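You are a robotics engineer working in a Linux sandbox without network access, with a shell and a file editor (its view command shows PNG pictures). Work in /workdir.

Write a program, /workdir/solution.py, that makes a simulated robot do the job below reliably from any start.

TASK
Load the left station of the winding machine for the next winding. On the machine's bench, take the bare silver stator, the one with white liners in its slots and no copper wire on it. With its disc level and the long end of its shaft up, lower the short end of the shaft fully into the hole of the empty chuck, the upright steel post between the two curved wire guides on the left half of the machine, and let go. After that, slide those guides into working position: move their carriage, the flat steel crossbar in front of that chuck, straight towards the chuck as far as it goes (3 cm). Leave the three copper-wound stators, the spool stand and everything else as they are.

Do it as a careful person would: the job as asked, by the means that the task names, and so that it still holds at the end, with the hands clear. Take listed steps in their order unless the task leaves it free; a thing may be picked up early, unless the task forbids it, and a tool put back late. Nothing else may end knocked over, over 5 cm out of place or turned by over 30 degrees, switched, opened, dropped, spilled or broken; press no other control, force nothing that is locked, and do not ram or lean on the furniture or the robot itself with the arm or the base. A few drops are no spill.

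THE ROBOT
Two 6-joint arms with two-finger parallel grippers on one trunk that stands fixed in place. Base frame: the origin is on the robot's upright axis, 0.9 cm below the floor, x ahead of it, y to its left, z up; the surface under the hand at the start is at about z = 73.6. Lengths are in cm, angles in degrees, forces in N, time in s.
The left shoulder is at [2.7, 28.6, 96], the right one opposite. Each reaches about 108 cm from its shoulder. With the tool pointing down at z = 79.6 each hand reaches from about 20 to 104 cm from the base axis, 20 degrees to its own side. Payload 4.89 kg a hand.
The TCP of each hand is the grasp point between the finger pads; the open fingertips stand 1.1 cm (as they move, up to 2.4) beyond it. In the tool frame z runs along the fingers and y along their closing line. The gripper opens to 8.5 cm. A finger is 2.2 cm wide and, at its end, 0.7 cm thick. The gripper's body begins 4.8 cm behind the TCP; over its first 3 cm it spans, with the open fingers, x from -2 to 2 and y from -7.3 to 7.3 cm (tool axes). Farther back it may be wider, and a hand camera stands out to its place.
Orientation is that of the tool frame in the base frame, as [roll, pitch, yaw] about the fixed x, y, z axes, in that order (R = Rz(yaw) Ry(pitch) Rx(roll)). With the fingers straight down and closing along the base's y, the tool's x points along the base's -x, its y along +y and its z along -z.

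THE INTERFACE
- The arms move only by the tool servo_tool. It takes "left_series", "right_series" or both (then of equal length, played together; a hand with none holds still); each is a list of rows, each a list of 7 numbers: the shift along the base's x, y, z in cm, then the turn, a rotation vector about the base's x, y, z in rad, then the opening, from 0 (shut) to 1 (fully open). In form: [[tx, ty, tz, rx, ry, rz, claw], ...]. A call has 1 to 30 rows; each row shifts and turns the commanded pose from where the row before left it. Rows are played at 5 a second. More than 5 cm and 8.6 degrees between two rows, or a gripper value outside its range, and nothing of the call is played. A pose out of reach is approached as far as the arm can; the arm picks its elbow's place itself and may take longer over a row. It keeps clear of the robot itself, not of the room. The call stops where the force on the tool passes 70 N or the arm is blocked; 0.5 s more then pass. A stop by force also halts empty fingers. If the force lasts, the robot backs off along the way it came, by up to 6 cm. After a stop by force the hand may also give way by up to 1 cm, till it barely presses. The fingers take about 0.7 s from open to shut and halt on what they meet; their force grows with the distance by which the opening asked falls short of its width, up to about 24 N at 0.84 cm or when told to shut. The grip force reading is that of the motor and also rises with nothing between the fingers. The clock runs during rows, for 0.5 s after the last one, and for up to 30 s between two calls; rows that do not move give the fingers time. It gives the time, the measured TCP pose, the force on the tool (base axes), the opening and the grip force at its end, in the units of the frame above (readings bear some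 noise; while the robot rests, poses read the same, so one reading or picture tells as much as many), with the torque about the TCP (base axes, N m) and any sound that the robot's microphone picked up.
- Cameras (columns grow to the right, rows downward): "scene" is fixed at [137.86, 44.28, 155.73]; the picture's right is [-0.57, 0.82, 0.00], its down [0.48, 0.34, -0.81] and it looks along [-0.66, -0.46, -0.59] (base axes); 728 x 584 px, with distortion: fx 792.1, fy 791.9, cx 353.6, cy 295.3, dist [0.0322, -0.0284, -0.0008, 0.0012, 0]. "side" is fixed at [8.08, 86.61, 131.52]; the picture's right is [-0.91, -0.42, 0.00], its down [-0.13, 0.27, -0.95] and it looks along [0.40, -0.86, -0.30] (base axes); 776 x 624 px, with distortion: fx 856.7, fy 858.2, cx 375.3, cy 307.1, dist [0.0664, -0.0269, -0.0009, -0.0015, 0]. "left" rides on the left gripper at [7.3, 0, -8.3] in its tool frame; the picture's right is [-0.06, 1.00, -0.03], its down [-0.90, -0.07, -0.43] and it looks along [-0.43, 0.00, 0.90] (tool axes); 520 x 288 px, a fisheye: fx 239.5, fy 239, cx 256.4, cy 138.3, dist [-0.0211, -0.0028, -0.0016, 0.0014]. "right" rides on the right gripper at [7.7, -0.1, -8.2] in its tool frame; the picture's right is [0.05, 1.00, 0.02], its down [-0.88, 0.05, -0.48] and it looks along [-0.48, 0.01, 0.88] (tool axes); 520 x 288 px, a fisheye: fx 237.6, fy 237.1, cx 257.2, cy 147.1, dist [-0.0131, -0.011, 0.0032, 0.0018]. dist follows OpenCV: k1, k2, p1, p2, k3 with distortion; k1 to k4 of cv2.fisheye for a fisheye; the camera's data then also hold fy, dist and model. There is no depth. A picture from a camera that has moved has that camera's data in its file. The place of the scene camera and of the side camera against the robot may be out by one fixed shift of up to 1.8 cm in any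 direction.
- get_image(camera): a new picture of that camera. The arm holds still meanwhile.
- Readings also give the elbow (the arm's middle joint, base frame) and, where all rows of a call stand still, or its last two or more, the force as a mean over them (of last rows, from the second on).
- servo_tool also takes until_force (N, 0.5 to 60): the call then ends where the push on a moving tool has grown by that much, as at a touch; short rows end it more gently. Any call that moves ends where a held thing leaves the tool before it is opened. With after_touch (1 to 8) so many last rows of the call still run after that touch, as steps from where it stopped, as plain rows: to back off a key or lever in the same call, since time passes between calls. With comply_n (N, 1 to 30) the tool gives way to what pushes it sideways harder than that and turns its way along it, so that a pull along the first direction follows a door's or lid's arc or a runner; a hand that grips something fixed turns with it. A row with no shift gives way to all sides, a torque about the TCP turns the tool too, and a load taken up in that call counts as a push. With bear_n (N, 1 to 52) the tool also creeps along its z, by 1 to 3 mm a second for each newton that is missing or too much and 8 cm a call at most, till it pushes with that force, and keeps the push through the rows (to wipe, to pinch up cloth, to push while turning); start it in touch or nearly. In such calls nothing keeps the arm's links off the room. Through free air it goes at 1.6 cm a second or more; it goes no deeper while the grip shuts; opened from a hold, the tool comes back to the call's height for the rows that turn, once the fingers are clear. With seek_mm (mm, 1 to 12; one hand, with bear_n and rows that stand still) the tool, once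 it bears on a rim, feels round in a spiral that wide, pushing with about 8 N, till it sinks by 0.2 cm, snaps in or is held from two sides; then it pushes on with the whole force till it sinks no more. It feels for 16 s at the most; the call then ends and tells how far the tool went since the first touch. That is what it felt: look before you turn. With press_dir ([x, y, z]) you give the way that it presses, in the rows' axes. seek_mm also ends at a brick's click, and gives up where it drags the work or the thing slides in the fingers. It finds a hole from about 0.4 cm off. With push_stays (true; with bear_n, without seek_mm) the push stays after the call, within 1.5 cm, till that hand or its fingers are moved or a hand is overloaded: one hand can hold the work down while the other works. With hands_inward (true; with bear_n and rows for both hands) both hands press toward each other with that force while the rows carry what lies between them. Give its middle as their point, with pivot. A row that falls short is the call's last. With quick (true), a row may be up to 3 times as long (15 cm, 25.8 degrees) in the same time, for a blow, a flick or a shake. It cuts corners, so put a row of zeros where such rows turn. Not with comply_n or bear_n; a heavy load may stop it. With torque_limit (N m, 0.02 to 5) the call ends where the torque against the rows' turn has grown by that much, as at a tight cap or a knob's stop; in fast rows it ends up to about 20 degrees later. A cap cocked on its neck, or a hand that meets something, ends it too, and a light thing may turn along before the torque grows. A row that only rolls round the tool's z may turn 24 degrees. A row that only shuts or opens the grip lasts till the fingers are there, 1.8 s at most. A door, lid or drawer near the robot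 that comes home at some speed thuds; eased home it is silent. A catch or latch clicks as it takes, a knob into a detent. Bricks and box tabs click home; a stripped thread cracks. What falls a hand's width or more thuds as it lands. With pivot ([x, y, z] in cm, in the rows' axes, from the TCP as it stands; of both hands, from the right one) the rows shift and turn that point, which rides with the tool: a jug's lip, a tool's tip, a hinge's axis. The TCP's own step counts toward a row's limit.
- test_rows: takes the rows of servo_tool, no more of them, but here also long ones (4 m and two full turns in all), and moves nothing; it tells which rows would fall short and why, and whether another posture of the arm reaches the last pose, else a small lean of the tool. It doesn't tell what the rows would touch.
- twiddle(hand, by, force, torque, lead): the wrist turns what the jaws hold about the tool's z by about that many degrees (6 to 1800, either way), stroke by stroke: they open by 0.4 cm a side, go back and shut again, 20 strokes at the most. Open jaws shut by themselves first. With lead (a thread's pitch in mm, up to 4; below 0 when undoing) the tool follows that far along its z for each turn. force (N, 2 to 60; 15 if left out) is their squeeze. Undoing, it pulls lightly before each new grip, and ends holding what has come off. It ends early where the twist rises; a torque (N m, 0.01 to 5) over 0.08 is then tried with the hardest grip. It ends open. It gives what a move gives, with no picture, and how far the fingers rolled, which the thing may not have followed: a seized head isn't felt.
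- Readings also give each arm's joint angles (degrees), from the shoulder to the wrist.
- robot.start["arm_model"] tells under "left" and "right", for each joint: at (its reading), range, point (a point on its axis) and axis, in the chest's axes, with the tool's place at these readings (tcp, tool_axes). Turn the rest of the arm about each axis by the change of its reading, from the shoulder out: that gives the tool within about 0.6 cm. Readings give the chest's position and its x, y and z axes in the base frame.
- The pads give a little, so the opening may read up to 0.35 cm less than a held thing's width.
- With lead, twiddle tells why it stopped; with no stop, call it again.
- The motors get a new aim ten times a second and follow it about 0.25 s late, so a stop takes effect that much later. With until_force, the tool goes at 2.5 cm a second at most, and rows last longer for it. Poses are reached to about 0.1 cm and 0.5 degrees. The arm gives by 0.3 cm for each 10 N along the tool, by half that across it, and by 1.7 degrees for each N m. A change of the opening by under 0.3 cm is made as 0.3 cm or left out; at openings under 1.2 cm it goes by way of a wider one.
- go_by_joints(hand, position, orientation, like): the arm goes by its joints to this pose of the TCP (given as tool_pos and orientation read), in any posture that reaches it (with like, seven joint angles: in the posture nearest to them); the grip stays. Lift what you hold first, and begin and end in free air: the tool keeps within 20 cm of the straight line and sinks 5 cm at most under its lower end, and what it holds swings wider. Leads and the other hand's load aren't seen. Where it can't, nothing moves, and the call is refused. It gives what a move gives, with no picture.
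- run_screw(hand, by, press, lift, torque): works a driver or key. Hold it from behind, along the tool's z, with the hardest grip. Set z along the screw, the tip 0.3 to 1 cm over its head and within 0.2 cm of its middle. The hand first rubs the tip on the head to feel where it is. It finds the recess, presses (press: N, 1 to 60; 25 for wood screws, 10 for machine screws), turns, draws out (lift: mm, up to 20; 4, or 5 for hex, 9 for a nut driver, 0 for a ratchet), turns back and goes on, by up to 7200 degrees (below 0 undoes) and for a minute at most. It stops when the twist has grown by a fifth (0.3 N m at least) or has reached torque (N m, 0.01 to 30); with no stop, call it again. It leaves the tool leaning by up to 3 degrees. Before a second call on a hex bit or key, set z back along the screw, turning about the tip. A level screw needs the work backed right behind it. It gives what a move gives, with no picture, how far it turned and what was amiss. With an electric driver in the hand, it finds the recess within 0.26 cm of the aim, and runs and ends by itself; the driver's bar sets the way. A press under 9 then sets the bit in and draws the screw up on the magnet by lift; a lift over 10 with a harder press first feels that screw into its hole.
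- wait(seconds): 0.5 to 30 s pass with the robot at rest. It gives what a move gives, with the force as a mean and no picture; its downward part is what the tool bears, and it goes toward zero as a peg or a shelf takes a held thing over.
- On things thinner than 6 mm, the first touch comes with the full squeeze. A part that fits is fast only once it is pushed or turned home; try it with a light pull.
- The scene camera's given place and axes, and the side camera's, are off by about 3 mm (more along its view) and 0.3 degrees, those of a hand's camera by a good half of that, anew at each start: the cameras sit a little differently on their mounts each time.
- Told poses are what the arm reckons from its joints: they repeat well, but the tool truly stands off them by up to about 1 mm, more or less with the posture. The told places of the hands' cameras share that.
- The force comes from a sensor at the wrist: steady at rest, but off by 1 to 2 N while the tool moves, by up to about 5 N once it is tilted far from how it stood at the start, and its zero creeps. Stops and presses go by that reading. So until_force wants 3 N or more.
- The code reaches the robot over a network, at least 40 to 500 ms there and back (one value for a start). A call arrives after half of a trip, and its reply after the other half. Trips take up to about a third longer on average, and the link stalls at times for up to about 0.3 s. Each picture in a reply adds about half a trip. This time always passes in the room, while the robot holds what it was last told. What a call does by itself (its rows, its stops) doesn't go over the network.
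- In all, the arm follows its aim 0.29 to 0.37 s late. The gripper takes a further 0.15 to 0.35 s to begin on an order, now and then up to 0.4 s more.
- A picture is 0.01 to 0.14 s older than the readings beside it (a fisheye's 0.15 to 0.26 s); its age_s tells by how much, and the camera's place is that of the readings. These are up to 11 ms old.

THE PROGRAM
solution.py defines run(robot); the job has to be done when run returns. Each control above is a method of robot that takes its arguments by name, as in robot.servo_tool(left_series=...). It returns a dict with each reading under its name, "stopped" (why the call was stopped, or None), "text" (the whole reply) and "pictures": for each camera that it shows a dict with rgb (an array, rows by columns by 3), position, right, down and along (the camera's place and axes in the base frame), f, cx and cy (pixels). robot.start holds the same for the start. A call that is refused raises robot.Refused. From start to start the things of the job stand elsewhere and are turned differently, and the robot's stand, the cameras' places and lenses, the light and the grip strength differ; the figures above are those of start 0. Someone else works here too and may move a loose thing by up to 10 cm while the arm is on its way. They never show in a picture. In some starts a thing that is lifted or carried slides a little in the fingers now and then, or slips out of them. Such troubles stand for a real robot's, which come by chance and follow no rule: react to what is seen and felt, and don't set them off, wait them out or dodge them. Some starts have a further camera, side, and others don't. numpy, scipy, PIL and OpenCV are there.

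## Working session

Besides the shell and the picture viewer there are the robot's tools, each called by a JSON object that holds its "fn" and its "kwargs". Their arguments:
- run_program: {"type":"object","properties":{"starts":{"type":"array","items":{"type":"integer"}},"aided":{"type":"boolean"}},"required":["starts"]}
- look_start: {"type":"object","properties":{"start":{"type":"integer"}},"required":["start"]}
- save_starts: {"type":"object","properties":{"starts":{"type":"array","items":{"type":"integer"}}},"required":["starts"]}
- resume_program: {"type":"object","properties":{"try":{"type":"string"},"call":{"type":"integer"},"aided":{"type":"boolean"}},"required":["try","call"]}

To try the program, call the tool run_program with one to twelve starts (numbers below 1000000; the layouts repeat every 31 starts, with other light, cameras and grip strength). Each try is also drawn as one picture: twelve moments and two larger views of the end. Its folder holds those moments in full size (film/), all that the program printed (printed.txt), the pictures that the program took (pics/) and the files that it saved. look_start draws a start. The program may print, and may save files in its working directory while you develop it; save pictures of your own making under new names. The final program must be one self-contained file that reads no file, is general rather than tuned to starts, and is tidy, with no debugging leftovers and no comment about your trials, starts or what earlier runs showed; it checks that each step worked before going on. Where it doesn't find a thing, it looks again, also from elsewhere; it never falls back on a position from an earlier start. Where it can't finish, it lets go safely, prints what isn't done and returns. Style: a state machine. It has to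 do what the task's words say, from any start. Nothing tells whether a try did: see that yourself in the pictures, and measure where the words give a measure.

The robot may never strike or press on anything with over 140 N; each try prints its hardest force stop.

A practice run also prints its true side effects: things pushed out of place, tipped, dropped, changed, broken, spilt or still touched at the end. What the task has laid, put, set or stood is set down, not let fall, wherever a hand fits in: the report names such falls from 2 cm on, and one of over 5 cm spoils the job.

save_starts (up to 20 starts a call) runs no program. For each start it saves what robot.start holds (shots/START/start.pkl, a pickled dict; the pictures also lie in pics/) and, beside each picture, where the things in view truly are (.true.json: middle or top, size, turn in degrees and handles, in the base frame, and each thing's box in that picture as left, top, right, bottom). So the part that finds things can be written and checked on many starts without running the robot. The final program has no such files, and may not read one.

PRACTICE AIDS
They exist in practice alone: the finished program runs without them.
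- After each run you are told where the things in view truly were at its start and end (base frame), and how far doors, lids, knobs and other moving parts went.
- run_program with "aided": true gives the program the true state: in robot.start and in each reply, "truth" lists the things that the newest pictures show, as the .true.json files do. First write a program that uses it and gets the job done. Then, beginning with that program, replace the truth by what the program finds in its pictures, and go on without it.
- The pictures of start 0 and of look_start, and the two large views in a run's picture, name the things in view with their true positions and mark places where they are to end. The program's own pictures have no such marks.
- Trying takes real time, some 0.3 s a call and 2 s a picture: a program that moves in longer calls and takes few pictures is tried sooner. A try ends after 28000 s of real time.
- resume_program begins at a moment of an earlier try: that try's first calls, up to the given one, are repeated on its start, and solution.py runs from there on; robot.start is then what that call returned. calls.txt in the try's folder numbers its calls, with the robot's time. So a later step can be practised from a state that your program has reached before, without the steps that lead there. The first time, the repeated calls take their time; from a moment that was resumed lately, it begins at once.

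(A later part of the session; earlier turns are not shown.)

{"fn": "run_program", "kwargs": {"starts": [31,12,45,4]}}

```text
start 31: the program ran to its end; ended at 197 s after 100 calls; force stops 0; side effects: none; picture: runs/015_start31/film.png
truly, at the start (base frame, cm): bare lined stator middle [48.4, -18.6, 79.7], turned -24.0 degrees; left chuck bore top [89.8, -9.7, 78.1], turned -95.0 degrees; left wire guide carriage middle [86.2, -9.5, 79.4], slid to 0.0 (shut 0.0, open 2.9); left emergency stop head middle [65.2, 5.6, 75.9], turned to -0.0 degrees (shut 0.0, open 45.0); left emergency stop middle [65.2, 5.6, 75.5], slid to -0.0 (shut 0.0, open 0.5); left pause button middle [62.8, 8.5, 74.6], slid to -0.0 (shut 0.0, open 0.4); left start button middle [62.4, 3.0, 74.6], slid to -0.0 (shut 0.0, open 0.4); cutting pliers handle middle [65.1, 0.9, 74.1], turned to -0.0 degrees (shut 0.0, open -28.0); cutting pliers middle [65.8, -0.9, 74.2], turned 22.0 degrees; small green screwdriver middle [54.6, -31.7, 80.1], turned -120.0 degrees; wound stator middle [68.5, -13.2, 87.1], turned 127.0 degrees; slot liner middle [83.7, -32.4, 92.7], turned -99.0 degrees; slot liner middle [83.5, -37.8, 92.7], turned -95.0 degrees; slot liner middle [83.8, -28.0, 92.7], turned -81.0 degrees; right start button middle [58.3, -42.4, 74.6], slid to -0.0 (shut 0.0, open 0.4); right emergency stop head middle [60.5, -45.3, 75.9], turned to -0.0 degrees (shut 0.0, open 45.0)
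truly, at the end (base frame, cm): bare lined stator middle [89.7, -9.7, 84.2], turned -2.0 degrees; left chuck bore top [89.8, -9.7, 78.1], turned -95.0 degrees; left wire guide carriage middle [89.1, -9.7, 79.4], slid to 2.87 (shut 0.0, open 2.9); wound stator middle [68.5, -13.2, 87.1], turned 127.0 degrees; left emergency stop head middle [65.2, 5.6, 75.9], turned to -0.0 degrees (shut 0.0, open 45.0); left emergency stop middle [65.2, 5.6, 75.5], slid to -0.0 (shut 0.0, open 0.5); cutting pliers middle [65.8, -0.9, 74.2], turned 22.0 degrees; cutting pliers handle middle [65.1, 0.9, 74.1], turned to -0.0 degrees (shut 0.0, open -28.0); left start button middle [62.4, 3.0, 74.6], slid to -0.0 (shut 0.0, open 0.4); left pause button middle [62.8, 8.5, 74.6], slid to -0.0 (shut 0.0, open 0.4); grey spool stand middle [68.4, -15.8, 78.4], turned -95.0 degrees; left chuck screw middle [87.6, -9.6, 79.2], turned to 0.0 degrees (shut 0.0, open 360.0); left chuck middle [89.7, -9.7, 78.5], turned to -0.0 degrees (shut 0.0, open 360.0); slot liner middle [83.8, -28.0, 92.7], turned -81.0 degrees; slot liner middle [86.2, -27.7, 92.7], turned -75.0 degrees; slot liner middle [88.5, -27.9, 92.7], turned -92.0 degrees
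truly, parts that move: left wire guide carriage slides from 0 (shut) to 29 (open) mm: 0 at the start, 0 to 28.7 on the way, 28.7 at the end; left emergency stop head turns from 0 (shut) to 45 (open) degrees: -0 at the start, -0 to -0 on the way, -0 at the end; left emergency stop slides from 0 (shut) to 5 (open) mm: -0 at the start, -0 to -0 on the way, -0 at the end; left pause button slides from 0 (shut) to 4 (open) mm: -0 at the start, -0 to -0 on the way, -0 at the end; left start button slides from 0 (shut) to 4 (open) mm: -0 at the start, -0 to -0 on the way, -0 at the end; cutting pliers handle turns from 0 (shut) to -28 (open) degrees: -0 at the start, -0 to -0 on the way, -0 at the end; right start button slides from 0 (shut) to 4 (open) mm: -0 at the start, -0 to -0 on the way, -0 at the end; right emergency stop head turns from 0 (shut) to 45 (open) degrees: -0 at the start, -0 to -0 on the way, -0 at the end
Done.

start 12: the program ran to its end; ended at 256 s after 130 calls; force stops 0; side effects: none; picture: runs/015_start12/film.png
truly, at the start (base frame, cm): bare lined stator middle [51.4, 1.2, 76.2], turned -125.0 degrees; left chuck bore top [91.4, -1.7, 74.7], turned -93.0 degrees; left wire guide carriage middle [88.0, -1.5, 75.9], slid to 0.0 (shut 0.0, open 2.8); wound stator middle [71.0, -5.6, 83.4], turned 129.0 degrees; slot liner middle [85.9, -19.0, 89.3], turned -79.0 degrees; slot liner middle [85.9, -23.4, 89.3], turned -97.0 degrees; slot liner middle [85.9, -29.0, 89.3], turned -94.0 degrees; slot liner middle [88.3, -18.5, 89.3], turned -73.0 degrees; slot liner middle [88.3, -23.4, 89.3], turned -99.0 degrees; slot liner clump middle [88.4, -21.7, 87.5], turned -90.0 degrees; slot liner middle [88.3, -29.2,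 89.3], turned -74.0 degrees; slot liner middle [86.0, -33.7, 89.3], turned -105.0 degrees; slot liner middle [90.7, -18.7, 89.3], turned -90.0 degrees; slot liner middle [90.7, -23.4, 89.3], turned -105.0 degrees; slot liner clump middle [88.3, -21.4, 84.2], turned -90.0 degrees; grey spool stand middle [71.1, -8.1, 74.9], turned -93.0 degrees
truly, at the end (base frame, cm): bare lined stator middle [91.5, -1.7, 80.6], turned -106.0 degrees; left chuck bore top [91.4, -1.7, 74.7], turned -93.0 degrees; left wire guide carriage middle [90.8, -1.6, 75.9], slid to 2.77 (shut 0.0, open 2.8); wound stator middle [71.0, -5.6, 83.4], turned 129.0 degrees; left emergency stop head middle [67.3, 12.4, 72.5], turned to -0.0 degrees (shut 0.0, open 45.0); left emergency stop middle [67.3, 12.4, 72.2], slid to -0.0 (shut 0.0, open 0.5); cutting pliers handle middle [73.6, 10.2, 70.8], turned to -0.1 degrees (shut 0.0, open -28.0); cutting pliers middle [74.9, 8.8, 70.8], turned 43.0 degrees; left start button middle [64.7, 9.7, 71.3], slid to -0.0 (shut 0.0, open 0.4); left pause button middle [64.9, 15.1, 71.3], slid to -0.0 (shut 0.0, open 0.4); grey spool stand middle [71.1, -8.1, 74.9], turned -93.0 degrees; left chuck middle [91.4, -1.6, 75.0], turned to -0.1 degrees (shut 0.0, open 360.0); slot liner middle [85.9, -19.0, 89.3], turned -79.0 degrees; slot liner middle [88.3, -18.5, 89.3], turned -73.0 degrees; slot liner middle [90.7, -18.7, 89.3], turned -90.0 degrees; slot liner middle [93.2, -18.9, 89.3], turned -77.0 degrees
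truly, parts that move: left wire guide carriage slides from 0 (shut) to 28 (open) mm: 0 at the start, 0 to 27.7 on the way, 27.7 at the end; left pause button slides from 0 (shut) to 4 (open) mm: -0 at the start, -0 to -0 on the way, -0 at the end; left emergency stop head turns from 0 (shut) to 45 (open) degrees: -0 at the start, -0 to -0 on the way, -0 at the end; left emergency stop slides from 0 (shut) to 5 (open) mm: -0 at the start, -0 to -0 on the way, -0 at the end; left start button slides from 0 (shut) to 4 (open) mm: -0 at the start, -0 to -0 on the way, -0 at the end; cutting pliers handle turns from 0 (shut) to -28 (open) degrees: -0 at the start, -0.1 to -0 on the way, -0.1 at the end; left chuck screw turns from 0 (shut) to 360 (open) degrees: 0 at the start, 0 to 0 on the way, 0 at the end; left chuck turns from 0 (shut) to 360 (open) degrees: 0 at the start, -0.1 to 0 on the way, -0.1 at the end
Done.

start 45: the program ran to its end; ended at 232 s after 117 calls; force stops 0; side effects: none; picture: runs/015_start45/film.png
truly, at the start (base frame, cm): bare lined stator middle [47.0, -6.6, 88.6], turned 82.0 degrees; left chuck bore top [91.2, 14.3, 86.7], turned -83.0 degrees; left wire guide carriage middle [87.2, 13.8, 88.2], slid to 0.0 (shut 0.0, open 3.2); wound stator middle [68.4, 5.8, 96.9], turned 138.0 degrees; left emergency stop head middle [60.6, 25.9, 84.2], turned to -0.0 degrees (shut 0.0, open 45.0); left pause button middle [57.4, 28.5, 82.8], slid to -0.0 (shut 0.0, open 0.4); left emergency stop middle [60.6, 25.9, 83.8], slid to -0.0 (shut 0.0, open 0.5); left start button middle [58.2, 22.3, 82.8], slid to -0.0 (shut 0.0, open 0.4); cutting pliers handle middle [65.5, 22.7, 82.3], turned to -0.0 degrees (shut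 0.0, open -28.0); cutting pliers middle [67.3, 21.2, 82.3], turned 52.0 degrees; grey spool stand middle [68.9, 2.9, 87.0], turned -83.0 degrees; small green screwdriver middle [61.1, -15.4, 82.5], turned 79.0 degrees; orange wedge dish middle [70.9, -14.1, 82.3], turned -83.0 degrees; right start button middle [63.6, -28.8, 82.8], slid to -0.0 (shut 0.0, open 0.4); slot liner middle [88.5, -7.1, 103.3], turned -70.0 degrees; long hex key middle [68.4, -23.8, 81.9], turned -167.0 degrees
truly, at the end (base frame, cm): bare lined stator middle [91.1, 14.3, 93.6], turned 112.0 degrees; left chuck bore top [91.2, 14.3, 86.7], turned -83.0 degrees; left wire guide carriage middle [90.4, 14.2, 88.2], slid to 3.23 (shut 0.0, open 3.2); wound stator middle [68.4, 5.8, 96.9], turned 138.0 degrees; left emergency stop head middle [60.6, 25.9, 84.2], turned to -0.0 degrees (shut 0.0, open 45.0); left emergency stop middle [60.6, 25.9, 83.8], slid to -0.0 (shut 0.0, open 0.5); cutting pliers middle [67.3, 21.2, 82.3], turned 52.0 degrees; cutting pliers handle middle [65.5, 22.7, 82.3], turned to -0.0 degrees (shut 0.0, open -28.0); left start button middle [58.2, 22.3, 82.8], slid to -0.0 (shut 0.0, open 0.4); left pause button middle [57.4, 28.5, 82.8], slid to -0.0 (shut 0.0, open 0.4); grey spool stand middle [68.9, 2.9, 87.0], turned -83.0 degrees; left chuck screw middle [88.7, 14.0, 87.9], turned to 0.0 degrees (shut 0.0, open 360.0); left chuck middle [91.1, 14.3, 87.2], turned to 0.0 degrees (shut 0.0, open 360.0); slot liner middle [88.5, -7.1, 103.3], turned -70.0 degrees; slot liner middle [91.1, -6.2, 103.3], turned -63.0 degrees; slot liner middle [93.7, -5.9, 103.3], turned -80.0 degrees
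truly, parts that move: left wire guide carriage slides from 0 (shut) to 32 (open) mm: 0 at the start, 0 to 32.3 on the way, 32.3 at the end; left emergency stop head turns from 0 (shut) to 45 (open) degrees: -0 at the start, -0 to -0 on the way, -0 at the end; left pause button slides from 0 (shut) to 4 (open) mm: -0 at the start, -0 to -0 on the way, -0 at the end; left emergency stop slides from 0 (shut) to 5 (open) mm: -0 at the start, -0 to -0 on the way, -0 at the end; left start button slides from 0 (shut) to 4 (open) mm: -0 at the start, -0 to -0 on the way, -0 at the end; cutting pliers handle turns from 0 (shut) to -28 (open) degrees: -0 at the start, -0 to -0 on the way, -0 at the end; right start button slides from 0 (shut) to 4 (open) mm: -0 at the start, -0 to -0 on the way, -0 at the end; left chuck screw turns from 0 (shut) to 360 (open) degrees: 0 at the start, 0 to 0 on the way, 0 at the end
Done.

start 4: the program ran to its end; ended at 209 s after 92 calls; force stops 0; side effects: none; picture: runs/015_start4/film.png
truly, at the start (base frame, cm): bare lined stator middle [40.2, -3.9, 77.3], turned -178.0 degrees; left chuck bore top [89.5, -3.6, 75.7], turned -91.0 degrees; left wire guide carriage middle [86.0, -3.6, 77.0], slid to 0.0 (shut 0.0, open 2.8); slot liner middle [84.9, -31.7, 90.4], turned -92.0 degrees; slot liner middle [85.1, -36.4, 90.4], turned -104.0 degrees; slot liner middle [84.7, -26.2, 90.4], turned -95.0 degrees; slot liner middle [87.3, -31.8, 90.4], turned -72.0 degrees; slot liner middle [84.6, -21.9, 90.4], turned -78.0 degrees; slot liner middle [87.4, -36.6, 90.4], turned -76.0 degrees; rusty wound stator middle [68.6, -37.0, 77.0], turned -160.0 degrees; slot liner middle [87.1, -26.2, 90.4], turned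 -97.0 degrees; slot liner clump middle [87.5, -34.7, 88.6], turned -88.0 degrees; right emergency stop head middle [62.7, -40.3, 73.6], turned to -0.0 degrees (shut 0.0, open 45.0); wound stator middle [68.8, -8.2, 84.6], turned 130.0 degrees; right emergency stop middle [62.7, -40.3, 73.2], slid to -0.0 (shut 0.0, open 0.5); right start button middle [60.4, -37.6, 72.3], slid to -0.0 (shut 0.0, open 0.4)
truly, at the end (base frame, cm): bare lined stator middle [89.6, -3.6, 81.8], turned -135.0 degrees; left chuck bore top [89.5, -3.6, 75.7], turned -91.0 degrees; left wire guide carriage middle [88.8, -3.6, 77.0], slid to 2.83 (shut 0.0, open 2.8); wound stator middle [68.8, -8.2, 84.6], turned 130.0 degrees; left emergency stop head middle [64.4, 10.1, 73.6], turned to -0.0 degrees (shut 0.0, open 45.0); left emergency stop middle [64.4, 10.1, 73.2], slid to -0.0 (shut 0.0, open 0.5); cutting pliers middle [69.0, 6.0, 71.8], turned 38.0 degrees; cutting pliers handle middle [67.8, 7.6, 71.8], turned to -0.0 degrees (shut 0.0, open -28.0); left start button middle [61.9, 7.3, 72.3], slid to -0.0 (shut 0.0, open 0.4); left pause button middle [61.9, 12.8, 72.3], slid to -0.0 (shut 0.0, open 0.4); grey spool stand middle [68.8, -10.8, 76.0], turned -91.0 degrees; left chuck screw middle [87.4, -3.6, 76.8], turned to 0.0 degrees (shut 0.0, open 360.0); left chuck middle [89.5, -3.6, 76.1], turned to -0.0 degrees (shut 0.0, open 360.0); slot liner middle [84.6, -21.9, 90.4], turned -78.0 degrees; slot liner middle [86.9, -21.4, 90.4], turned -71.0 degrees; slot liner middle [89.3, -21.5, 90.4], turned -88.0 degrees
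truly, parts that move: left wire guide carriage slides from 0 (shut) to 28 (open) mm: 0 at the start, 0 to 28.3 on the way, 28.3 at the end; right emergency stop head turns from 0 (shut) to 45 (open) degrees: -0 at the start, -0 to -0 on the way, -0 at the end; right emergency stop slides from 0 (shut) to 5 (open) mm: -0 at the start, -0 to -0 on the way, -0 at the end; right start button slides from 0 (shut) to 4 (open) mm: -0 at the start, -0 to -0 on the way, -0 at the end; left emergency stop head turns from 0 (shut) to 45 (open) degrees: -0 at the start, -0 to -0 on the way, -0 at the end; left pause button slides from 0 (shut) to 4 (open) mm: -0 at the start, -0 to -0 on the way, -0 at the end; left emergency stop slides from 0 (shut) to 5 (open) mm: -0 at the start, -0 to -0 on the way, -0 at the end; left start button slides from 0 (shut) to 4 (open) mm: -0 at the start, -0 to -0 on the way, -0 at the end
Done.
```

```bash
cd /workdir && python summ.py 015
```

```text
start4 ^ LOAD $ | tilt 35 lean 0.3 seat [ 0.02 -0.   -2.58] seeks 1 slide 0.78 push [8.9] 20.8 travel 0.05 2.97
start12 ^ rea loc mea rea gr su li ca RENEW_GRIP gr su li ca RENEW_GRIP li ca ins rel cs $ | tilt 35 lean 0.2 26.5 seat [-0.02  0.06 -2.48] seeks 1 slide 1.95 push [17.0] 27.3 travel 0.03 2.97
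start31 ^ LOAD $ | tilt 35 lean 0.2 seat [ 0.    0.07 -2.64] seeks 0 slide 0.20 push [9.2] 25.9 travel 0.06 2.97
start45 ^ rea gr su li ca RENEW_GRIP gr su li ca ca ins rel cs $ | tilt 35 lean 0.3 seat [-0.04 -0.01 -2.94] seeks 1 slide 2.78 push [3.3] 12.9 travel 0.02 2.94
```

```bash
cd /workdir && ls && wc -l src/*.py && cat build.sh && cat src/e_job.py
```

```text
build.sh
calib.py
ed.py
exp_collect.py
exp_head.py
pics
pushopt.py
runs
settest.py
shots
solution.py
src
src_v1
start0
summ.py
t1.py
t2.py
t3.py
t4.py
t5.py
t6.py
t7.py
t8.py
t9.py
util.py
v
vis.py
  128 src/a_geometry.py
  288 src/b_vision.py
   99 src/c_reach.py
   79 src/d_arm.py
  474 src/e_job.py
   61 src/z_debug.py
 1129 total
#!/bin/bash
cd /workdir
cat src/[a-y]_*.py > vis.py
if [ "$1" = final ]; then cp vis.py solution.py; else cat vis.py src/z_debug.py > solution.py; fi
python -c "import vis"
# ---------------------------------------------------------------- the job

SURVEY_POSES = [Pose(place, tool_axes(yaw, 10)) for place, yaw in (
    ((64, 22, 116), -25), ((68, 4, 116), -5), ((71, 15, 115), -20), ((71, -6, 115), -5),
    ((66, 10, 120), -10), ((62, 28, 116), -15))]

GRIP_HEIGHT = SHAFT_TOP - 2.5
GRIP_TILTS = range(35, 61, 5)   # fingers against the shaft; a flatter hand reaches farther
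MAX_SLIDE = 0.8                 # along the shaft, before the grip is renewed
LIFT = 2.5                      # of the shaft's foot over the bench and the tools on it
LOOSE = 0.3                     # the claw's opening that just frees the shaft
FINGER_LENGTH = 2.4             # of the shut fingers, beyond the TCP
MAX_PUSH = 58.0                 # N

# In the station frame.
GATE = (-20, 10, 30)            # free air between the station and the front of the bench
SEARCH_SPOTS = [(-46, -8, 4), (-46, -32, 4), (-46, 10, 4), (-54, -20, 4), (-44, -48, 4),
                (-46, -68, 4), (-46, -88, 4), (-34, 4, 4), (-20, 10, 4)]
FREE_SPOT = (-43, -4, LIFT)     # over the bench, in front of all that lies on it
BAR_VIEWPOINTS = [((-12, 5, 25), -25), ((-14, 2, 27), -10), ((-13, 8, 22), -40)]
PUSH_Y = 3.4                    # on the crossbar, between its middle screws and its left arm
PUSH_AXES = turn_onto(-UP, unit(np.array([0.21, -0.36, -1]))) @ tool_axes(-90, 0)

# The way of the shaft's foot. The disc passes between the spool stand's flanges, so that it
# never hangs over the emergency stop, and then rises between the wire guides.
AISLE = np.array([(-33, 2.5, LIFT), (-23.5, 4.7, LIFT), (-16.2, 6.7, LIFT),
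                  (-12.5, 5.6, 8), (-7, 1.6, 9.3), (0, 0, CHUCK_HEIGHT + 1.7)])


def backed_off(grip, shaft):
    """The pose from which the open fingers come onto the shaft, with the disc in full view."""
    return grip.shifted(7 * shaft - 5 * np.cross(grip.R[:, 1], shaft))


def in_aisle(foot):
    return foot[0] > AISLE[0, 0] - 1 and foot[1] > -8


def carrying_way(foot, to_chuck):
    """The way of the shaft's foot to the chuck or else to the free spot, in the station frame."""
    x, y, z = foot
    if in_aisle(foot):
        middle, height = (np.interp(x, AISLE[:, 0], AISLE[:, i]) for i in (1, 2))
        way = [(x, middle, np.clip(z, LIFT, height)) if x < BAR_X else (x, y, max(z, height))]
        if to_chuck:
            return way + [point for point in AISLE if point[0] > x]
        return way + [point for point in AISLE[::-1] if point[0] < x] + [FREE_SPOT]
    way = [(min(x, FREE_SPOT[0]), y, LIFT), FREE_SPOT]
    if to_chuck:
        return (way if y < FREE_SPOT[1] else []) + list(AISLE)
    return way


class Job:
    """A state machine: each state is a method that returns the next one."""

    MAX_VISITS = 14
    MAX_SETBACKS = 5

    def __init__(self, robot):
        self.robot = robot
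        self.arm, self.idle_arm = Arm(robot, "left"), Arm(robot, "right")
        self.station = self.bore = self.last_seen = None
        self.grip_tilt = self.loading_yaw = self.bar_travel = None
        self.held_from = None   # the tool's pose when the held stator was last seen
        self.slide_limit = MAX_SLIDE
        self.way_out = []       # tool poses that lead the empty hand back into free air
        self.loaded = self.guides_home = False

    @property
    def stator(self):
        if self.held_from:
            return self.last_seen.carried(self.held_from, self.arm.pose)
        return self.last_seen

    @property
    def foot(self):
        """The place of the shaft's foot in the station frame."""
        return self.station.local(foot_of(self.stator))

    @property
    def slide(self):
        return self.stator.local(self.arm.pose.p)[2] - GRIP_HEIGHT

    @property
    def planner(self):
        return Planner(self.arm.sign, self.station, is_open=not self.held_from)

    def run(self):
        state, visits, setbacks = self.make_room, Counter(), []
        while state:
            visits[state] += 1
            try:
                if visits[state] > self.MAX_VISITS:
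                    raise Setback(f"the step {state.__name__} came up too often")
                state = state()
            except (Setback, self.robot.Refused) as setback:
                setbacks.append(str(setback))
                state = self.recover if len(setbacks) <= self.MAX_SETBACKS else self.give_up
        if not self.loaded:
            print("Not done: the bare stator is not seated in the left chuck.")
        if not self.guides_home:
            print("Not done: the wire guides are not confirmed in working position.")
        print("Done." if self.loaded and self.guides_home else f"Reason: {setbacks[-1]}.")

    # ---- states: finding things

    def make_room(self):
        self.idle_arm.travel(30, 68, 45)
        self.arm.travel(55, 25, 0)
        return self.locate_station if self.bore is None else self.locate_stator

    def change_hands(self):
        self.arm, self.idle_arm = self.idle_arm, self.arm
        self.idle_arm.travel(50, 15, 0)
        return self.make_room

    def locate_station(self):
        views = []
        for pose in SURVEY_POSES:
            views.append(self.look_from(pose))
            if len(views) > 1 and (station := find_station(views[-2:])):
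                self.station = station
                return self.locate_bore
        raise Setback("the empty chuck was not found")

    def locate_bore(self):
        """Sights the bore with the hand much as it will be when loading, so camera errors cancel."""
        station = self.station
        yaw = self.loading_yaw = station.yaw - 30
        place = station.at((0, 0, CHUCK_HEIGHT + GRIP_HEIGHT - SHAFT_FOOT + 1))
        self.grip_tilt = min(GRIP_TILTS, key=lambda tilt: max(
            self.planner.stretch(Pose(place, tool_axes(yaw, tilt))), ARM_LENGTH - 2))
        hover = Pose(place, tool_axes(yaw, min(self.grip_tilt, 45)))
        back = 2 + (self.grip_tilt - GRIP_TILTS[0]) / 8
        self.arm.move(self.gate())
        self.way_out = [self.gate()]
        views = []
        for aside, up in ((3.5, 0), (0, 0), (-3.5, 0), (-2, 2.5), (2, 2.5)):
            views.append(self.look_from(hover.shifted(yawed(yaw) @ (-back, aside, up))))
            pose, seen = fit(views, station, [BORE_MARK], SHIFT, (1.2, 0.6, 0.4))
            if len(seen) >= 3 and distance(pose.p, station.p) < 1.5:
                self.bore = pose.at(BORE_MARK.point)
                self.withdraw()
                return self.locate_stator
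        raise Setback("the chuck's hole was not seen from close by")

    def locate_stator(self):
        spots = list(self.station.at(SEARCH_SPOTS))
        for spot in [self.stator.p] + spots if self.stator else spots:
            for pose in self.viewpoints(spot, 28, [0]):
                if stator := find_stator(self.look_from(pose), self.station):
                    self.last_seen = stator
                    return self.measure_stator
        if self.arm.side == "left":
            return self.change_hands
        raise Setback("the bare stator was not found")

    def measure_stator(self):
        """Three views give the stator's size, and they only agree if it is at rest."""
        views = [self.look_from(pose) for pose in self.viewpoints(self.stator.p, 19, [5, -5, 0])]
        if not views:
            return self.change_hands
        guess = track_stator(views[-1], self.stator)
        stator = guess and fit_stator(views, guess, SHIFT + TILT + SPIN + SCALE)
        if not stator:
            return self.locate_stator
        self.last_seen = stator
        return self.check_seat if self.off_seat() < 1.2 else self.reach_for_shaft

    # ---- states: loading the stator

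    def reach_for_shaft(self):
        if not (route := self.plan_grip()):
            return self.change_hands
        _, above, ready, _, upright = route
        self.arm.move(above)
        self.way_out = [above]
        self.arm.move(ready, pace=1.5)
        if self.stator_stayed():
            self.way_out = [ready, above]
            self.arm.move(self.grip_pose(upright.R), pace=1, until_force=6)
            if self.stator_stayed():
                self.arm.move(self.grip_pose(upright.R), pace=1, until_force=6)
                return self.grip_shaft
        self.withdraw()
        return self.locate_stator

    def grip_shaft(self):
        self.arm.set_claw(LOOSE, 0.25, 0.2, 0.15, 0.1, 0.0)
        self.held_from, self.slide_limit = self.arm.pose, MAX_SLIDE
        self.check_hold()
        return self.stand_up

    def stand_up(self):
        """Stands a leaning stator on its foot, to hang straight. Where it catches, the hand rises."""
        foot = foot_of(self.stator)
        edge_drop = SHAFT_RADIUS * self.stator.k * np.linalg.norm(self.stator.axis[:2])
        upright = self.arm.pose.turned(turn_onto(self.stator.axis, UP), foot)
        stands = self.arm.glide(upright.shifted(-edge_drop * UP), pace=1, pivot=foot, until_force=12)
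        if not stands:
            self.arm.move(self.arm.pose.shifted(UP), pace=0.7)
        self.check_hold()
        return self.lift_stator if stands else self.stand_up

    def lift_stator(self):
        x, y, z = self.foot
        self.carry_to(self.station.at((x, y, max(LIFT, z + 1))), self.arm.pose.yaw, pace=0.7)
        if self.slide > self.slide_limit:
            return self.renew_grip
        loading = self.holding_pose(self.bore + UP, self.loading_yaw)
        if self.arm.side == "left" and self.planner.room(loading) > 0:
            return self.carry_stator
        return self.bring_to_free_spot

    def carry_stator(self):
        """Close over the bench the hand feels its way. The hold is checked after each leg."""
        for point in carrying_way(self.foot, to_chuck=True):
            foot, slide = self.station.at(point), self.slide
            if point[2] > LIFT + 1:
                self.carry_to(foot, self.free_yaw(foot))
                continue
            goal = self.holding_pose(foot, self.free_yaw(foot))
            arrived = self.arm.glide(goal, pivot=foot_of(self.stator), until_force=8)
            self.check_hold()
            if self.slide > self.slide_limit:
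                return self.renew_grip
            if not arrived and self.slide > slide + 0.1:
                return self.carry_stator
            if not arrived:
                raise Setback("the stator met something on its way")
        return self.insert_shaft

    def insert_shaft(self):
        full_depth = BORE_DEPTH * self.station.k
        for press in (12, 20, 30):
            self.line_up(self.bore + 0.7 * UP)
            self.arm.feel(-(full_depth + 1.7) * UP, force=5)
            if (depth := self.depth_in_bore()) < full_depth - 0.4:
                self.arm.step(Arm.STILL * 2, bear_n=press, seek_mm=5, press_dir=[0, 0, -1])
                depth = self.depth_in_bore()
            if depth > full_depth - 0.4:
                self.arm.feel(-UP, force=10)
                return self.release_stator
            self.carry_to(foot_of(self.stator) + (depth + 1) * UP, self.loading_yaw, pace=0.5)
        raise Setback("the shaft did not go into the chuck")

    def release_stator(self):
        self.let_go(1.0)
        return self.check_seat

    def check_seat(self):
        clear = backed_off(self.grip_pose(tool_axes(self.loading_yaw, self.grip_tilt)), UP)
        self.way_out = [self.gate()]
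        for offset in ((0, 0, 0), (-3, 3, 0), (-3, -2, 0)):
            view = self.look_from(clear.shifted(yawed(self.loading_yaw) @ offset), pace=1.5)
            if stator := track_stator(view, self.stator):
                self.last_seen = stator
                self.loaded = self.off_seat() < 0.4 and angle_between(stator.axis, UP) < 4
                return self.place_fingertips if self.loaded else self.reach_for_shaft
        raise Setback("the stator was not seen in the chuck")

    # ---- states: sliding the guides

    def place_fingertips(self):
        """Brings the shut fingers down before the crossbar, finding the bench's height by touch."""
        station = self.station
        self.bar_travel = self.see_carriage()
        axes = station.R @ PUSH_AXES
        edge = station.at((BAR_X - BAR_HALF_WIDTH + self.bar_travel, PUSH_Y, 0))
        low = Pose(edge - 1.7 * station.R[:, 0] + 2 * UP - FINGER_LENGTH * axes[:, 2], axes)
        high = low.shifted(16 * station.k * UP)
        self.arm.set_claw(0.0)
        self.arm.move(high)
        self.way_out = [high, self.gate()]
        self.arm.move(low, pace=1.5, until_force=8)
        self.way_out.insert(0, low)
        if not self.arm.feel(-3 * UP, force=4):
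            raise Setback("the bench was not felt before the crossbar")
        self.arm.move(self.arm.pose.shifted(0.45 * UP), pace=0.5)
        return self.push_carriage

    def push_carriage(self):
        """Pushes in short steps till the carriage stays put under a force that still grows."""
        forward = self.station.R[:, 0]
        idle = self.arm.force
        self.arm.feel(2.5 * forward, force=4)
        touch = self.arm.pose.p
        remaining = (STROKE - self.bar_travel) * self.station.k
        sliding, ordered, at_stop = 0.0, 0.0, False
        while not at_stop and ordered < remaining + 3:
            before = self.arm.pose.p
            ran = self.arm.step([np.r_[0.1 * forward, 0, 0, 0]] * 2)
            ordered += 0.2
            push = (idle - self.arm.force) @ forward
            if (self.arm.pose.p - before) @ forward > 0.1:
                sliding = max(sliding, push)
            near_end = sliding and (self.arm.pose.p - touch) @ forward > remaining - 0.6
            at_stop = not ran or push > MAX_PUSH or (near_end and push > sliding + 9)
        self.arm.glide(self.arm.pose.shifted(-ordered * forward), pace=1.5)
        self.withdraw()
        self.arm.set_claw(1.0)
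        if not at_stop or self.see_carriage() < STROKE - 0.3:
            raise Setback("the carriage did not reach its stop")
        self.guides_home = True
        return self.finish

    def finish(self):
        self.arm.move(self.gate())

    # ---- states: new grips and setbacks

    def renew_grip(self):
        """Rests the stator on its foot. On the bare bench, the fingers then slide back down."""
        self.carry_to(foot_of(self.stator), self.arm.pose.yaw, pace=1)
        rests = self.arm.feel(-4 * UP, force=8)
        self.check_hold()
        if not rests or abs(self.foot[2]) > 0.55:
            self.slide_limit = self.slide + 0.5
            return self.lift_stator
        self.let_go(LOOSE)
        grip = Pose(self.stator.at((0, 0, GRIP_HEIGHT)), self.arm.pose.R)
        self.arm.move(grip, pace=1, until_force=6)
        return self.grip_shaft

    def bring_to_free_spot(self):
        """Takes the stator to where the left hand can grip it afresh."""
        for foot in self.station.at(carrying_way(self.foot, to_chuck=False)):
            self.move_foot(foot, self.free_yaw(foot), pace=1.5)
        return self.set_down

    def set_down(self):
        """Lowers the stator till something bears it, and lets go."""
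        for _ in range(5):
            if self.holds_shaft() and self.arm.feel(-5 * UP, force=8):
                break
        self.let_go(LOOSE)
        return self.recover

    def recover(self):
        """Frees the hand and takes the job up again at the first step that is not done."""
        if self.holds_shaft():
            return self.bring_to_free_spot
        self.let_go(LOOSE)
        self.withdraw()
        self.arm.set_claw(1.0)
        if self.arm.side == "right":
            return self.change_hands
        if self.bore is None:
            return self.make_room
        return self.place_fingertips if self.loaded else self.locate_stator

    def give_up(self):
        steps = [self.bring_to_free_spot] if self.holds_shaft() else []
        for step in steps + [self.set_down, self.withdraw]:
            try:
                step()
            except (Setback, self.robot.Refused) as setback:
                print(f"While letting go: {setback}.")

    # ---- looking

    def look_from(self, pose, pace=3.0):
        self.arm.move(pose, pace)
        return self.arm.look()

    def viewpoints(self, spot, height, sideways):
        """Tool poses side by side from which the camera looks down on a spot."""

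        def route(axes):
            poses = [Pose(spot - axes @ (-height / 4, -y, height), axes) for y in sideways]
            return [self.arm.pose] + poses

        return self.planner.best(route(tool_axes(yaw, tilt))
                                 for yaw in yaws_round(self.station.yaw - 10 * self.arm.sign)
                                 for tilt in (-10, 5, 20, 35))[1:]

    def see_carriage(self):
        for place, yaw in BAR_VIEWPOINTS:
            view = self.look_from(Pose(self.station.at(place), tool_axes(self.station.yaw + yaw, 20)))
            if (travel := carriage_travel(view, self.station)) is not None:
                return travel
        raise Setback("the carriage was not seen")

    def off_seat(self):
        return distance(foot_of(self.stator), self.bore - BORE_DEPTH * self.station.k * UP)

    def stator_stayed(self):
        """Looks again. Tells whether the stator is still about where it was."""
        before = self.stator
        self.last_seen = track_stator(self.arm.look(), before) or before
        return (self.stator is not before and distance(self.stator.p, before.p) < 1
                and angle_between(self.stator.axis, before.axis) < 5)

    # ---- coming and going

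    def gate(self):
        return Pose(self.station.at(GATE), tool_axes(self.station.yaw - 30, 30))

    def withdraw(self):
        while self.way_out:
            self.arm.move(self.way_out.pop(0), pace=2)

    def grip_pose(self, axes):
        """The grip on the shaft that has these tool axes once the stator is upright."""
        return Pose(self.stator.at((0, 0, GRIP_HEIGHT)), turn_onto(UP, self.stator.axis) @ axes)

    def plan_grip(self):
        def route(yaw, tilt):
            grip = self.grip_pose(tool_axes(yaw, tilt))
            ready = backed_off(grip, self.stator.axis)
            upright = grip.turned(turn_onto(self.stator.axis, UP), foot_of(self.stator))
            return [self.arm.pose, ready.shifted(6 * UP), ready, grip, upright]

        yaws = yaws_round(self.planner.bearing(self.stator.p))
        for least in (1.5, -1.0 if in_aisle(self.foot) else 0.0):
            for tilt in (self.grip_tilt, 35, 48, 20):
                if best := self.planner.best((route(yaw, tilt) for yaw in yaws), least):
                    return best
        return None

    # ---- holding the stator

    def holds_shaft(self):
        return self.held_from and abs(self.arm.width - 2 * SHAFT_RADIUS * self.stator.k) < 0.5

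    def check_hold(self):
        """Measures how the stator sits in the fingers."""
        stator = self.holds_shaft() and track_stator(self.arm.look(), self.stator)
        if not stator:
            raise Setback("the stator is not in the fingers as it should be")
        self.last_seen, self.held_from = stator, self.arm.pose

    def holding_pose(self, foot, yaw):
        """The tool pose that has the held stator upright, with its foot at that place."""
        now = foot_of(self.stator)
        upright = self.arm.pose.turned(turn_onto(self.stator.axis, UP), now).shifted(foot - now)
        return upright.turned(yawed(yaw - upright.yaw), foot)

    def free_yaw(self, foot):
        """A yaw of the hand, near that for loading, with which the stator can be carried there."""
        routes = ([self.arm.pose, self.holding_pose(foot, yaw)]
                  for yaw in yaws_round(self.arm.sign * self.loading_yaw))
        if not (route := self.planner.best(routes, least=-1, ample=1.5)):
            raise Setback("the arm has no free way with the stator")
        return route[-1].yaw

    def move_foot(self, foot, yaw, pace):
        self.arm.move(self.holding_pose(foot, yaw), pace, pivot=foot_of(self.stator))

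    def carry_to(self, foot, yaw, pace=2.0):
        self.move_foot(foot, yaw, pace)
        self.check_hold()

    def line_up(self, foot):
        for _ in range(4):
            self.carry_to(foot, self.loading_yaw, pace=0.5)
            if distance(foot_of(self.stator), foot) < 0.06 and angle_between(self.stator.axis, UP) < 0.5:
                break

    def depth_in_bore(self):
        self.check_hold()
        return self.bore[2] - foot_of(self.stator)[2]

    def let_go(self, opening):
        if self.held_from:
            self.last_seen, self.held_from = self.stator, None
            self.arm.set_claw(0.2, LOOSE, opening)
            clear = backed_off(self.arm.pose, UP)
            self.way_out = [clear, clear.shifted(6 * UP)]


def run(robot):
    Job(robot).run()
```

```bash
cd /workdir && cat src/a_geometry.py src/d_arm.py src/z_debug.py; cat settest.py summ.py
```

```text
"""Loads the bare stator into the left chuck and slides the wire guides home.

The left hand does the work and finds everything with its own camera. Lengths are in cm.
The shapes of the stator and the machine are nominal: their place, turn and scale are measured.
"""
from collections import Counter, namedtuple

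import cv2
import numpy as np
from scipy.optimize import least_squares
from scipy.spatial.transform import Rotation

UP = np.array([0.0, 0.0, 1.0])

# Stator frame: origin in the middle of the disc's upper face, z along the long shaft end.
DISC_RADIUS = 6.03
DISC_THICKNESS = 1.65
SHAFT_RADIUS = 0.7
SHAFT_TOP = 7.85
SHAFT_FOOT = -4.37
OUTER_SLOT_RING = 5.335
LINED_SLOT_RING = 4.2
HOLE_RING = 2.05
SLOTS = 16
RESTING_LEAN = 26.0             # degrees, lying on the short shaft end and the rim

# Station frame: origin on the bench under the chuck, x along the carriage's way, z up.
CHUCK_HEIGHT = 7.12
BORE_RADIUS = 0.76
BORE_DEPTH = 2.68
BAR_X = -10.8                   # middle of the crossbar, drawn back
BAR_HALF_WIDTH = 1.2
BAR_TOP = 1.7
STROKE = 2.87


# ---------------------------------------------------------------- geometry

def unit(vector):
    return vector / (np.linalg.norm(vector) + 1e-12)


def distance(a, b):
    return np.linalg.norm(a - b)


def turn(rotvec):
    return Rotation.from_rotvec(rotvec).as_matrix()


def yawed(degrees):
    return turn(UP * np.radians(degrees))


def angle_between(a, b):
    return np.degrees(np.arctan2(np.linalg.norm(np.cross(a, b)), a @ b))


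def turn_onto(a, b):
    """The shortest rotation that takes direction a to direction b."""
    return turn(unit(np.cross(a, b)) * np.radians(angle_between(a, b)))


def ring(radius, count, z=0.0, phase=0.0):
    angles = (np.arange(count) + phase) * 2 * np.pi / count
    return np.c_[radius * np.cos(angles), radius * np.sin(angles), np.full(count, z)]


def grid(xs, ys, z):
    x, y = np.meshgrid(xs, ys, indexing="ij")
    return np.stack([x, y, np.full(x.shape, z)], axis=-1).astype(float)


class Pose:
    """A frame within the base frame: place p, axes R (as columns) and scale k."""

    def __init__(self, p, R, k=1.0):
        self.p, self.R, self.k = np.array(p, float), np.array(R, float), float(k)

    @property
    def axis(self):
        return self.R[:, 2]

    @property
    def yaw(self):
        return np.degrees(np.arctan2(-self.R[0, 1], self.R[1, 1]))

    def at(self, points):
        return self.p + self.k * np.asarray(points, float) @ self.R.T

    def local(self, points):
        return (np.asarray(points, float) - self.p) @ self.R / self.k

    def shifted(self, by):
        return Pose(self.p + by, self.R, self.k)

    def turned(self, rotation, pivot):
        return Pose(pivot + rotation @ (self.p - pivot), rotation @ self.R, self.k)

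    def carried(self, old, new):
        """This pose after riding along with a frame that goes from old to new."""
        return self.turned(new.R @ old.R.T, old.p).shifted(new.p - old.p)

    def turn_to(self, other):
        return Rotation.from_matrix(other.R @ self.R.T).as_rotvec()

    def gap(self, other, cm, degrees):
        """How many steps of that length and angle it takes to get to the other pose."""
        angle = np.degrees(np.linalg.norm(self.turn_to(other)))
        return max(distance(self.p, other.p) / cm, angle / degrees)


def between(start, goal, fractions, pivot):
    """Poses on the way from start to goal, on which the pivot rides along a straight line."""
    rotvec = start.turn_to(goal)
    shift = goal.p - start.turned(turn(rotvec), pivot).p
    return [start.turned(turn(f * rotvec), pivot).shifted(f * shift) for f in fractions]


def tool_axes(yaw, tilt):
    """Fingers that close level and point down, swung up by tilt in the direction yaw."""
    return yawed(yaw) @ turn([0, -np.radians(tilt), 0]) @ np.diag([-1.0, 1.0, -1.0])


def foot_of(stator):
    return stator.at((0, 0, SHAFT_FOOT))


# ---------------------------------------------------------------- moving an arm

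class Setback(Exception):
    """A step did not work."""


class Arm:
    MAX_ROWS = 30
    TRAVEL_HEIGHT = 119
    OBSTACLE_FORCE = 20         # N, more than the stator weighs
    STILL = [np.zeros(6)] * 2

    def __init__(self, robot, side):
        self.robot, self.side, self.reading, self.claw = robot, side, robot.start, 1.0
        self.sign = 1 if side == "left" else -1

    @property
    def pose(self):
        axes = Rotation.from_euler("xyz", self.reading[f"{self.side}_orientation"], degrees=True)
        return Pose(self.reading[f"{self.side}_tool_pos"], axes.as_matrix())

    @property
    def force(self):
        return np.array(self.reading[f"{self.side}_wrist_force"], float)

    @property
    def width(self):
        return self.reading[f"{self.side}_gripper_width"]

    def look(self):
        return View(self.robot.get_image(camera=self.side)["pictures"][self.side])

    def play(self, rows, **options):
        """Plays the rows. Tells whether they ran to their end."""
        for i in range(0, len(rows), self.MAX_ROWS):
            series = {f"{self.side}_series": np.array(rows[i:i + self.MAX_ROWS], float).tolist()}
            self.reading = self.robot.servo_tool(**series, **options)
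            if self.reading["stopped"]:
                return False
        return True

    def step(self, steps, **options):
        return self.play([np.r_[step, self.claw] for step in steps], **options)

    def set_claw(self, *openings):
        self.claw = openings[-1]
        self.play([np.r_[np.zeros(6), claw] for claw in openings + (self.claw,) * 2])

    def glide(self, goal, pace=3.0, pivot=None, **options):
        """Eases the tool toward the goal, by at most about pace cm a row."""
        start = self.pose
        count = int(np.pi / 2 * start.gap(goal, pace, min(2 * pace, 7))) + 1
        fractions = (1 - np.cos(np.linspace(0, np.pi, count + 1))) / 2
        way = between(start, goal, fractions, start.p if pivot is None else pivot)
        steps = [np.r_[b.p - a.p, a.turn_to(b)] for a, b in zip(way, way[1:])]
        return self.step(steps + self.STILL, **options)

    def move(self, goal, pace=3.0, **options):
        """Glides to the goal and checks the arrival. It does not insist against an obstacle."""
        for _ in range(3):
            if not self.glide(goal, pace, **options):
                raise Setback(f"the arm was stopped ({self.reading['stopped']})")
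            if self.pose.gap(goal, 0.6, 2.5) < 1:
                return
            if self.force @ unit(self.pose.p - goal.p) > self.OBSTACLE_FORCE:
                raise Setback("the arm met an obstacle")
        raise Setback("the arm did not get to its goal")

    def feel(self, shift, force):
        """Shifts the tool slowly. Tells whether it met something on the way."""
        count = int(np.linalg.norm(shift) / 0.2) + 1
        return not self.step([np.r_[shift / count, 0, 0, 0]] * count + self.STILL, until_force=force)

    def travel(self, x, y, yaw):
        """Goes by way of the free air overhead; y and yaw count toward the arm's own side."""
        self.glide(Pose(np.r_[self.pose.p[:2], self.TRAVEL_HEIGHT], self.pose.R))
        self.move(Pose((x, self.sign * y, self.TRAVEL_HEIGHT), tool_axes(self.sign * yaw, 0)), pace=4)




# ======== DEBUG
import functools, time, traceback
np.set_printoptions(precision=2, suppress=True, linewidth=200)
_run = run
TESTS = {}
def run(robot):
    log = open('log.txt', 'w'); T = {}; N = [0, 0]
    def L(*a): log.write(' '.join(map(str, a)) + '\n'); log.flush()
    def upd(r):
        t = r.get('truth')
        if t: T.update({x['name']: x for x in (t if isinstance(t, list) else t['things'])})
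    upd(robot.start)
    test = TESTS.get(round(robot.start['left_tool_pos'][0], 2), ''); L('TEST', test); S = {'state': None, 'leg': 0}
    class R:
        start = robot.start; Refused = robot.Refused
        def __getattr__(s, n):
            def f(**kw):
                drop = False
                if n == 'servo_tool' and S['state'] == 'carry_stator' and test.startswith('drop'):
                    drop = S.get('aim') == int(test[4:]) and not S['leg']; S['leg'] += drop
                    if drop: kw['left_series'] = kw['left_series'][:len(kw['left_series']) // 2] + [[0] * 6 + [c] for c in (.3, .3, .3, .3, 0, 0, 0)]
                r = getattr(robot, n)(**kw); upd(r); N[0] += 1
                if drop: r['stopped'] = 'TEST DROP'
                if n == 'get_image': N[1] += 1; L('  #%d pic %d' % tuple(N))
                else:
                    h = 'right' if 'right_series' in kw else 'left'; rows = np.array(kw.get(h + '_series', [[0] * 7]))
                    L('  #%d t%.1f' % (N[0], r['t']), len(rows), rows[:, :3].sum(0), {k: v for k, v in kw.items() if 'series' not in k} or '', '->', r[h + '_tool_pos'], 'F', r[h + '_wrist_force'], 'w', r[h + '_gripper_width'], (r['stopped'] or '')[:130], {k: v for k, v in r.items() if k not in robot.start and 'mean' not in k and 'allow' not in k} or '')
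                return r
            return f
    def wrap(name):
        g = getattr(Job, name)
        @functools.wraps(g)
        def f(self, *a, **k):
            if name not in HELP: L('STATE', name); S['state'] = name
            try: out = g(self, *a, **k)
            except Exception as e: L('EXC', name, repr(e)); raise
            if name == 'locate_station': L('= station', self.station.p, '%.1f %.3f' % (self.station.yaw, self.station.k), T.get('left chuck bore', {}).get('top'))
            if name == 'locate_bore': L('= bore', self.bore, self.bore - self.station.at(BORE_MARK.point), 'tilt %.0f' % self.grip_tilt)
            if name == 'see_carriage': L('= travel %.2f' % out, T.get('left wire guide carriage', {}).get('now'))
            if name in ('locate_stator', 'measure_stator', 'stator_stayed', 'check_hold', 'check_seat') and self.stator:
                s = self.stator; b = T.get('bare lined stator'); t = self.arm.pose
                L('= %s' % name, 'foot', self.station.local(foot_of(s)), 'lean %.1f k %.3f' % (angle_between(s.axis, UP), s.k), 'inhand', t.local(s.at((0, 0, GRIP_HEIGHT))), '%.1f' % angle_between(t.axis, -s.axis), 'yaw %.0f' % t.yaw, 'tobore', foot_of(s) - self.bore, ('err %s' % (s.at((0, 0, 1.74)) - b['centre'])) if b else '')
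            return out
        setattr(Job, name, f)
    ct = Job.carry_to
    def carry_to(self, foot, *a, **k):
        d = np.linalg.norm(AISLE - self.station.local(foot), axis=1); S['aim'] = d.argmin() + 1 if d.min() < 0.01 else 0
        return ct(self, foot, *a, **k)
    Job.carry_to = carry_to
    HELP = ['stator_stayed', 'check_hold', 'see_carriage']
    for n in HELP + 'make_room locate_station locate_bore locate_stator measure_stator reach_for_shaft grip_shaft renew_grip stand_up lift_stator carry_stator insert_shaft release_stator check_carriage place_fingertips push_carriage finish recover give_up set_down bring_to_free_spot check_seat change_hands'.split():
        if hasattr(Job, n): wrap(n)
    if test == 'right':
        pg = Job.plan_grip
        def plan(self):
            Job.plan_grip = pg
        Job.plan_grip = plan
    try: _run(R())
    except Exception: L(traceback.format_exc()); raise
import sys,re
from util import load
T={round(load(int(a.split('=')[0]))['left_tool_pos'][0],2):a.split('=')[1] for a in sys.argv[1:]}
s=open('src/z_debug.py').read(); open('src/z_debug.py','w').write(re.sub(r'TESTS = .*','TESTS = '+repr(T),s))
import sys,glob,re
AB=dict(make_room='mr',locate_station='St',locate_bore='Bo',locate_stator='loc',measure_stator='mea',reach_for_shaft='rea',grip_shaft='gr',stand_up='su',lift_stator='li',carry_stator='ca',insert_shaft='ins',release_stator='rel',check_seat='cs',place_fingertips='pf',push_carriage='pu',finish='fin')
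for d in sorted(glob.glob(f'runs/{sys.argv[1]}_*'),key=lambda d:int(d.split('start')[1])):
    L=open(d+'/log.txt').read().splitlines(); seq=[]; st=None; lean=[]; push=[]; trav=[]; rel=''; seeks=0; slide=[]; tilt=''
    for l in L:
        if l.startswith('STATE'): st=l.split()[1]; seq.append(AB.get(st,st.upper()))
        if l.startswith('EXC') and 'check_hold' not in l: seq.append('!'+l[l.index('(')+2:][:110]+'!')
        if l.startswith('= measure'): lean.append(re.search(r'lean (\S+)',l)[1])
        if l.startswith('= travel'): trav.append(l.split()[2])
        if l.startswith('= bore'): tilt=l.split()[-1]
        if l.startswith('= check_seat'): rel=re.search(r'tobore (\[.*?\])',l)[1]
        if l.startswith('= check_hold'): slide.append(sum(float(x)**2 for x in re.search(r'inhand \[(.*?)\]',l)[1].split())**.5)
        if 'seek_mm' in l: seeks+=1
        if st=='push_carriage' and ' F [' in l: push.append(-float(re.search(r' F \[(.*?),',l)[1]))
    s=' '.join(seq).replace('mr St Bo loc mea','^').replace('rea gr su li ca ins rel cs','LOAD').replace('pf pu fin','$')
    print(d[9:],s,'| tilt',tilt,'lean',*lean,'seat',rel,'seeks',seeks,'slide %.2f'%max(slide+[0]),'push',push[11:12],max(push+[0]),'travel',*trav)
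```

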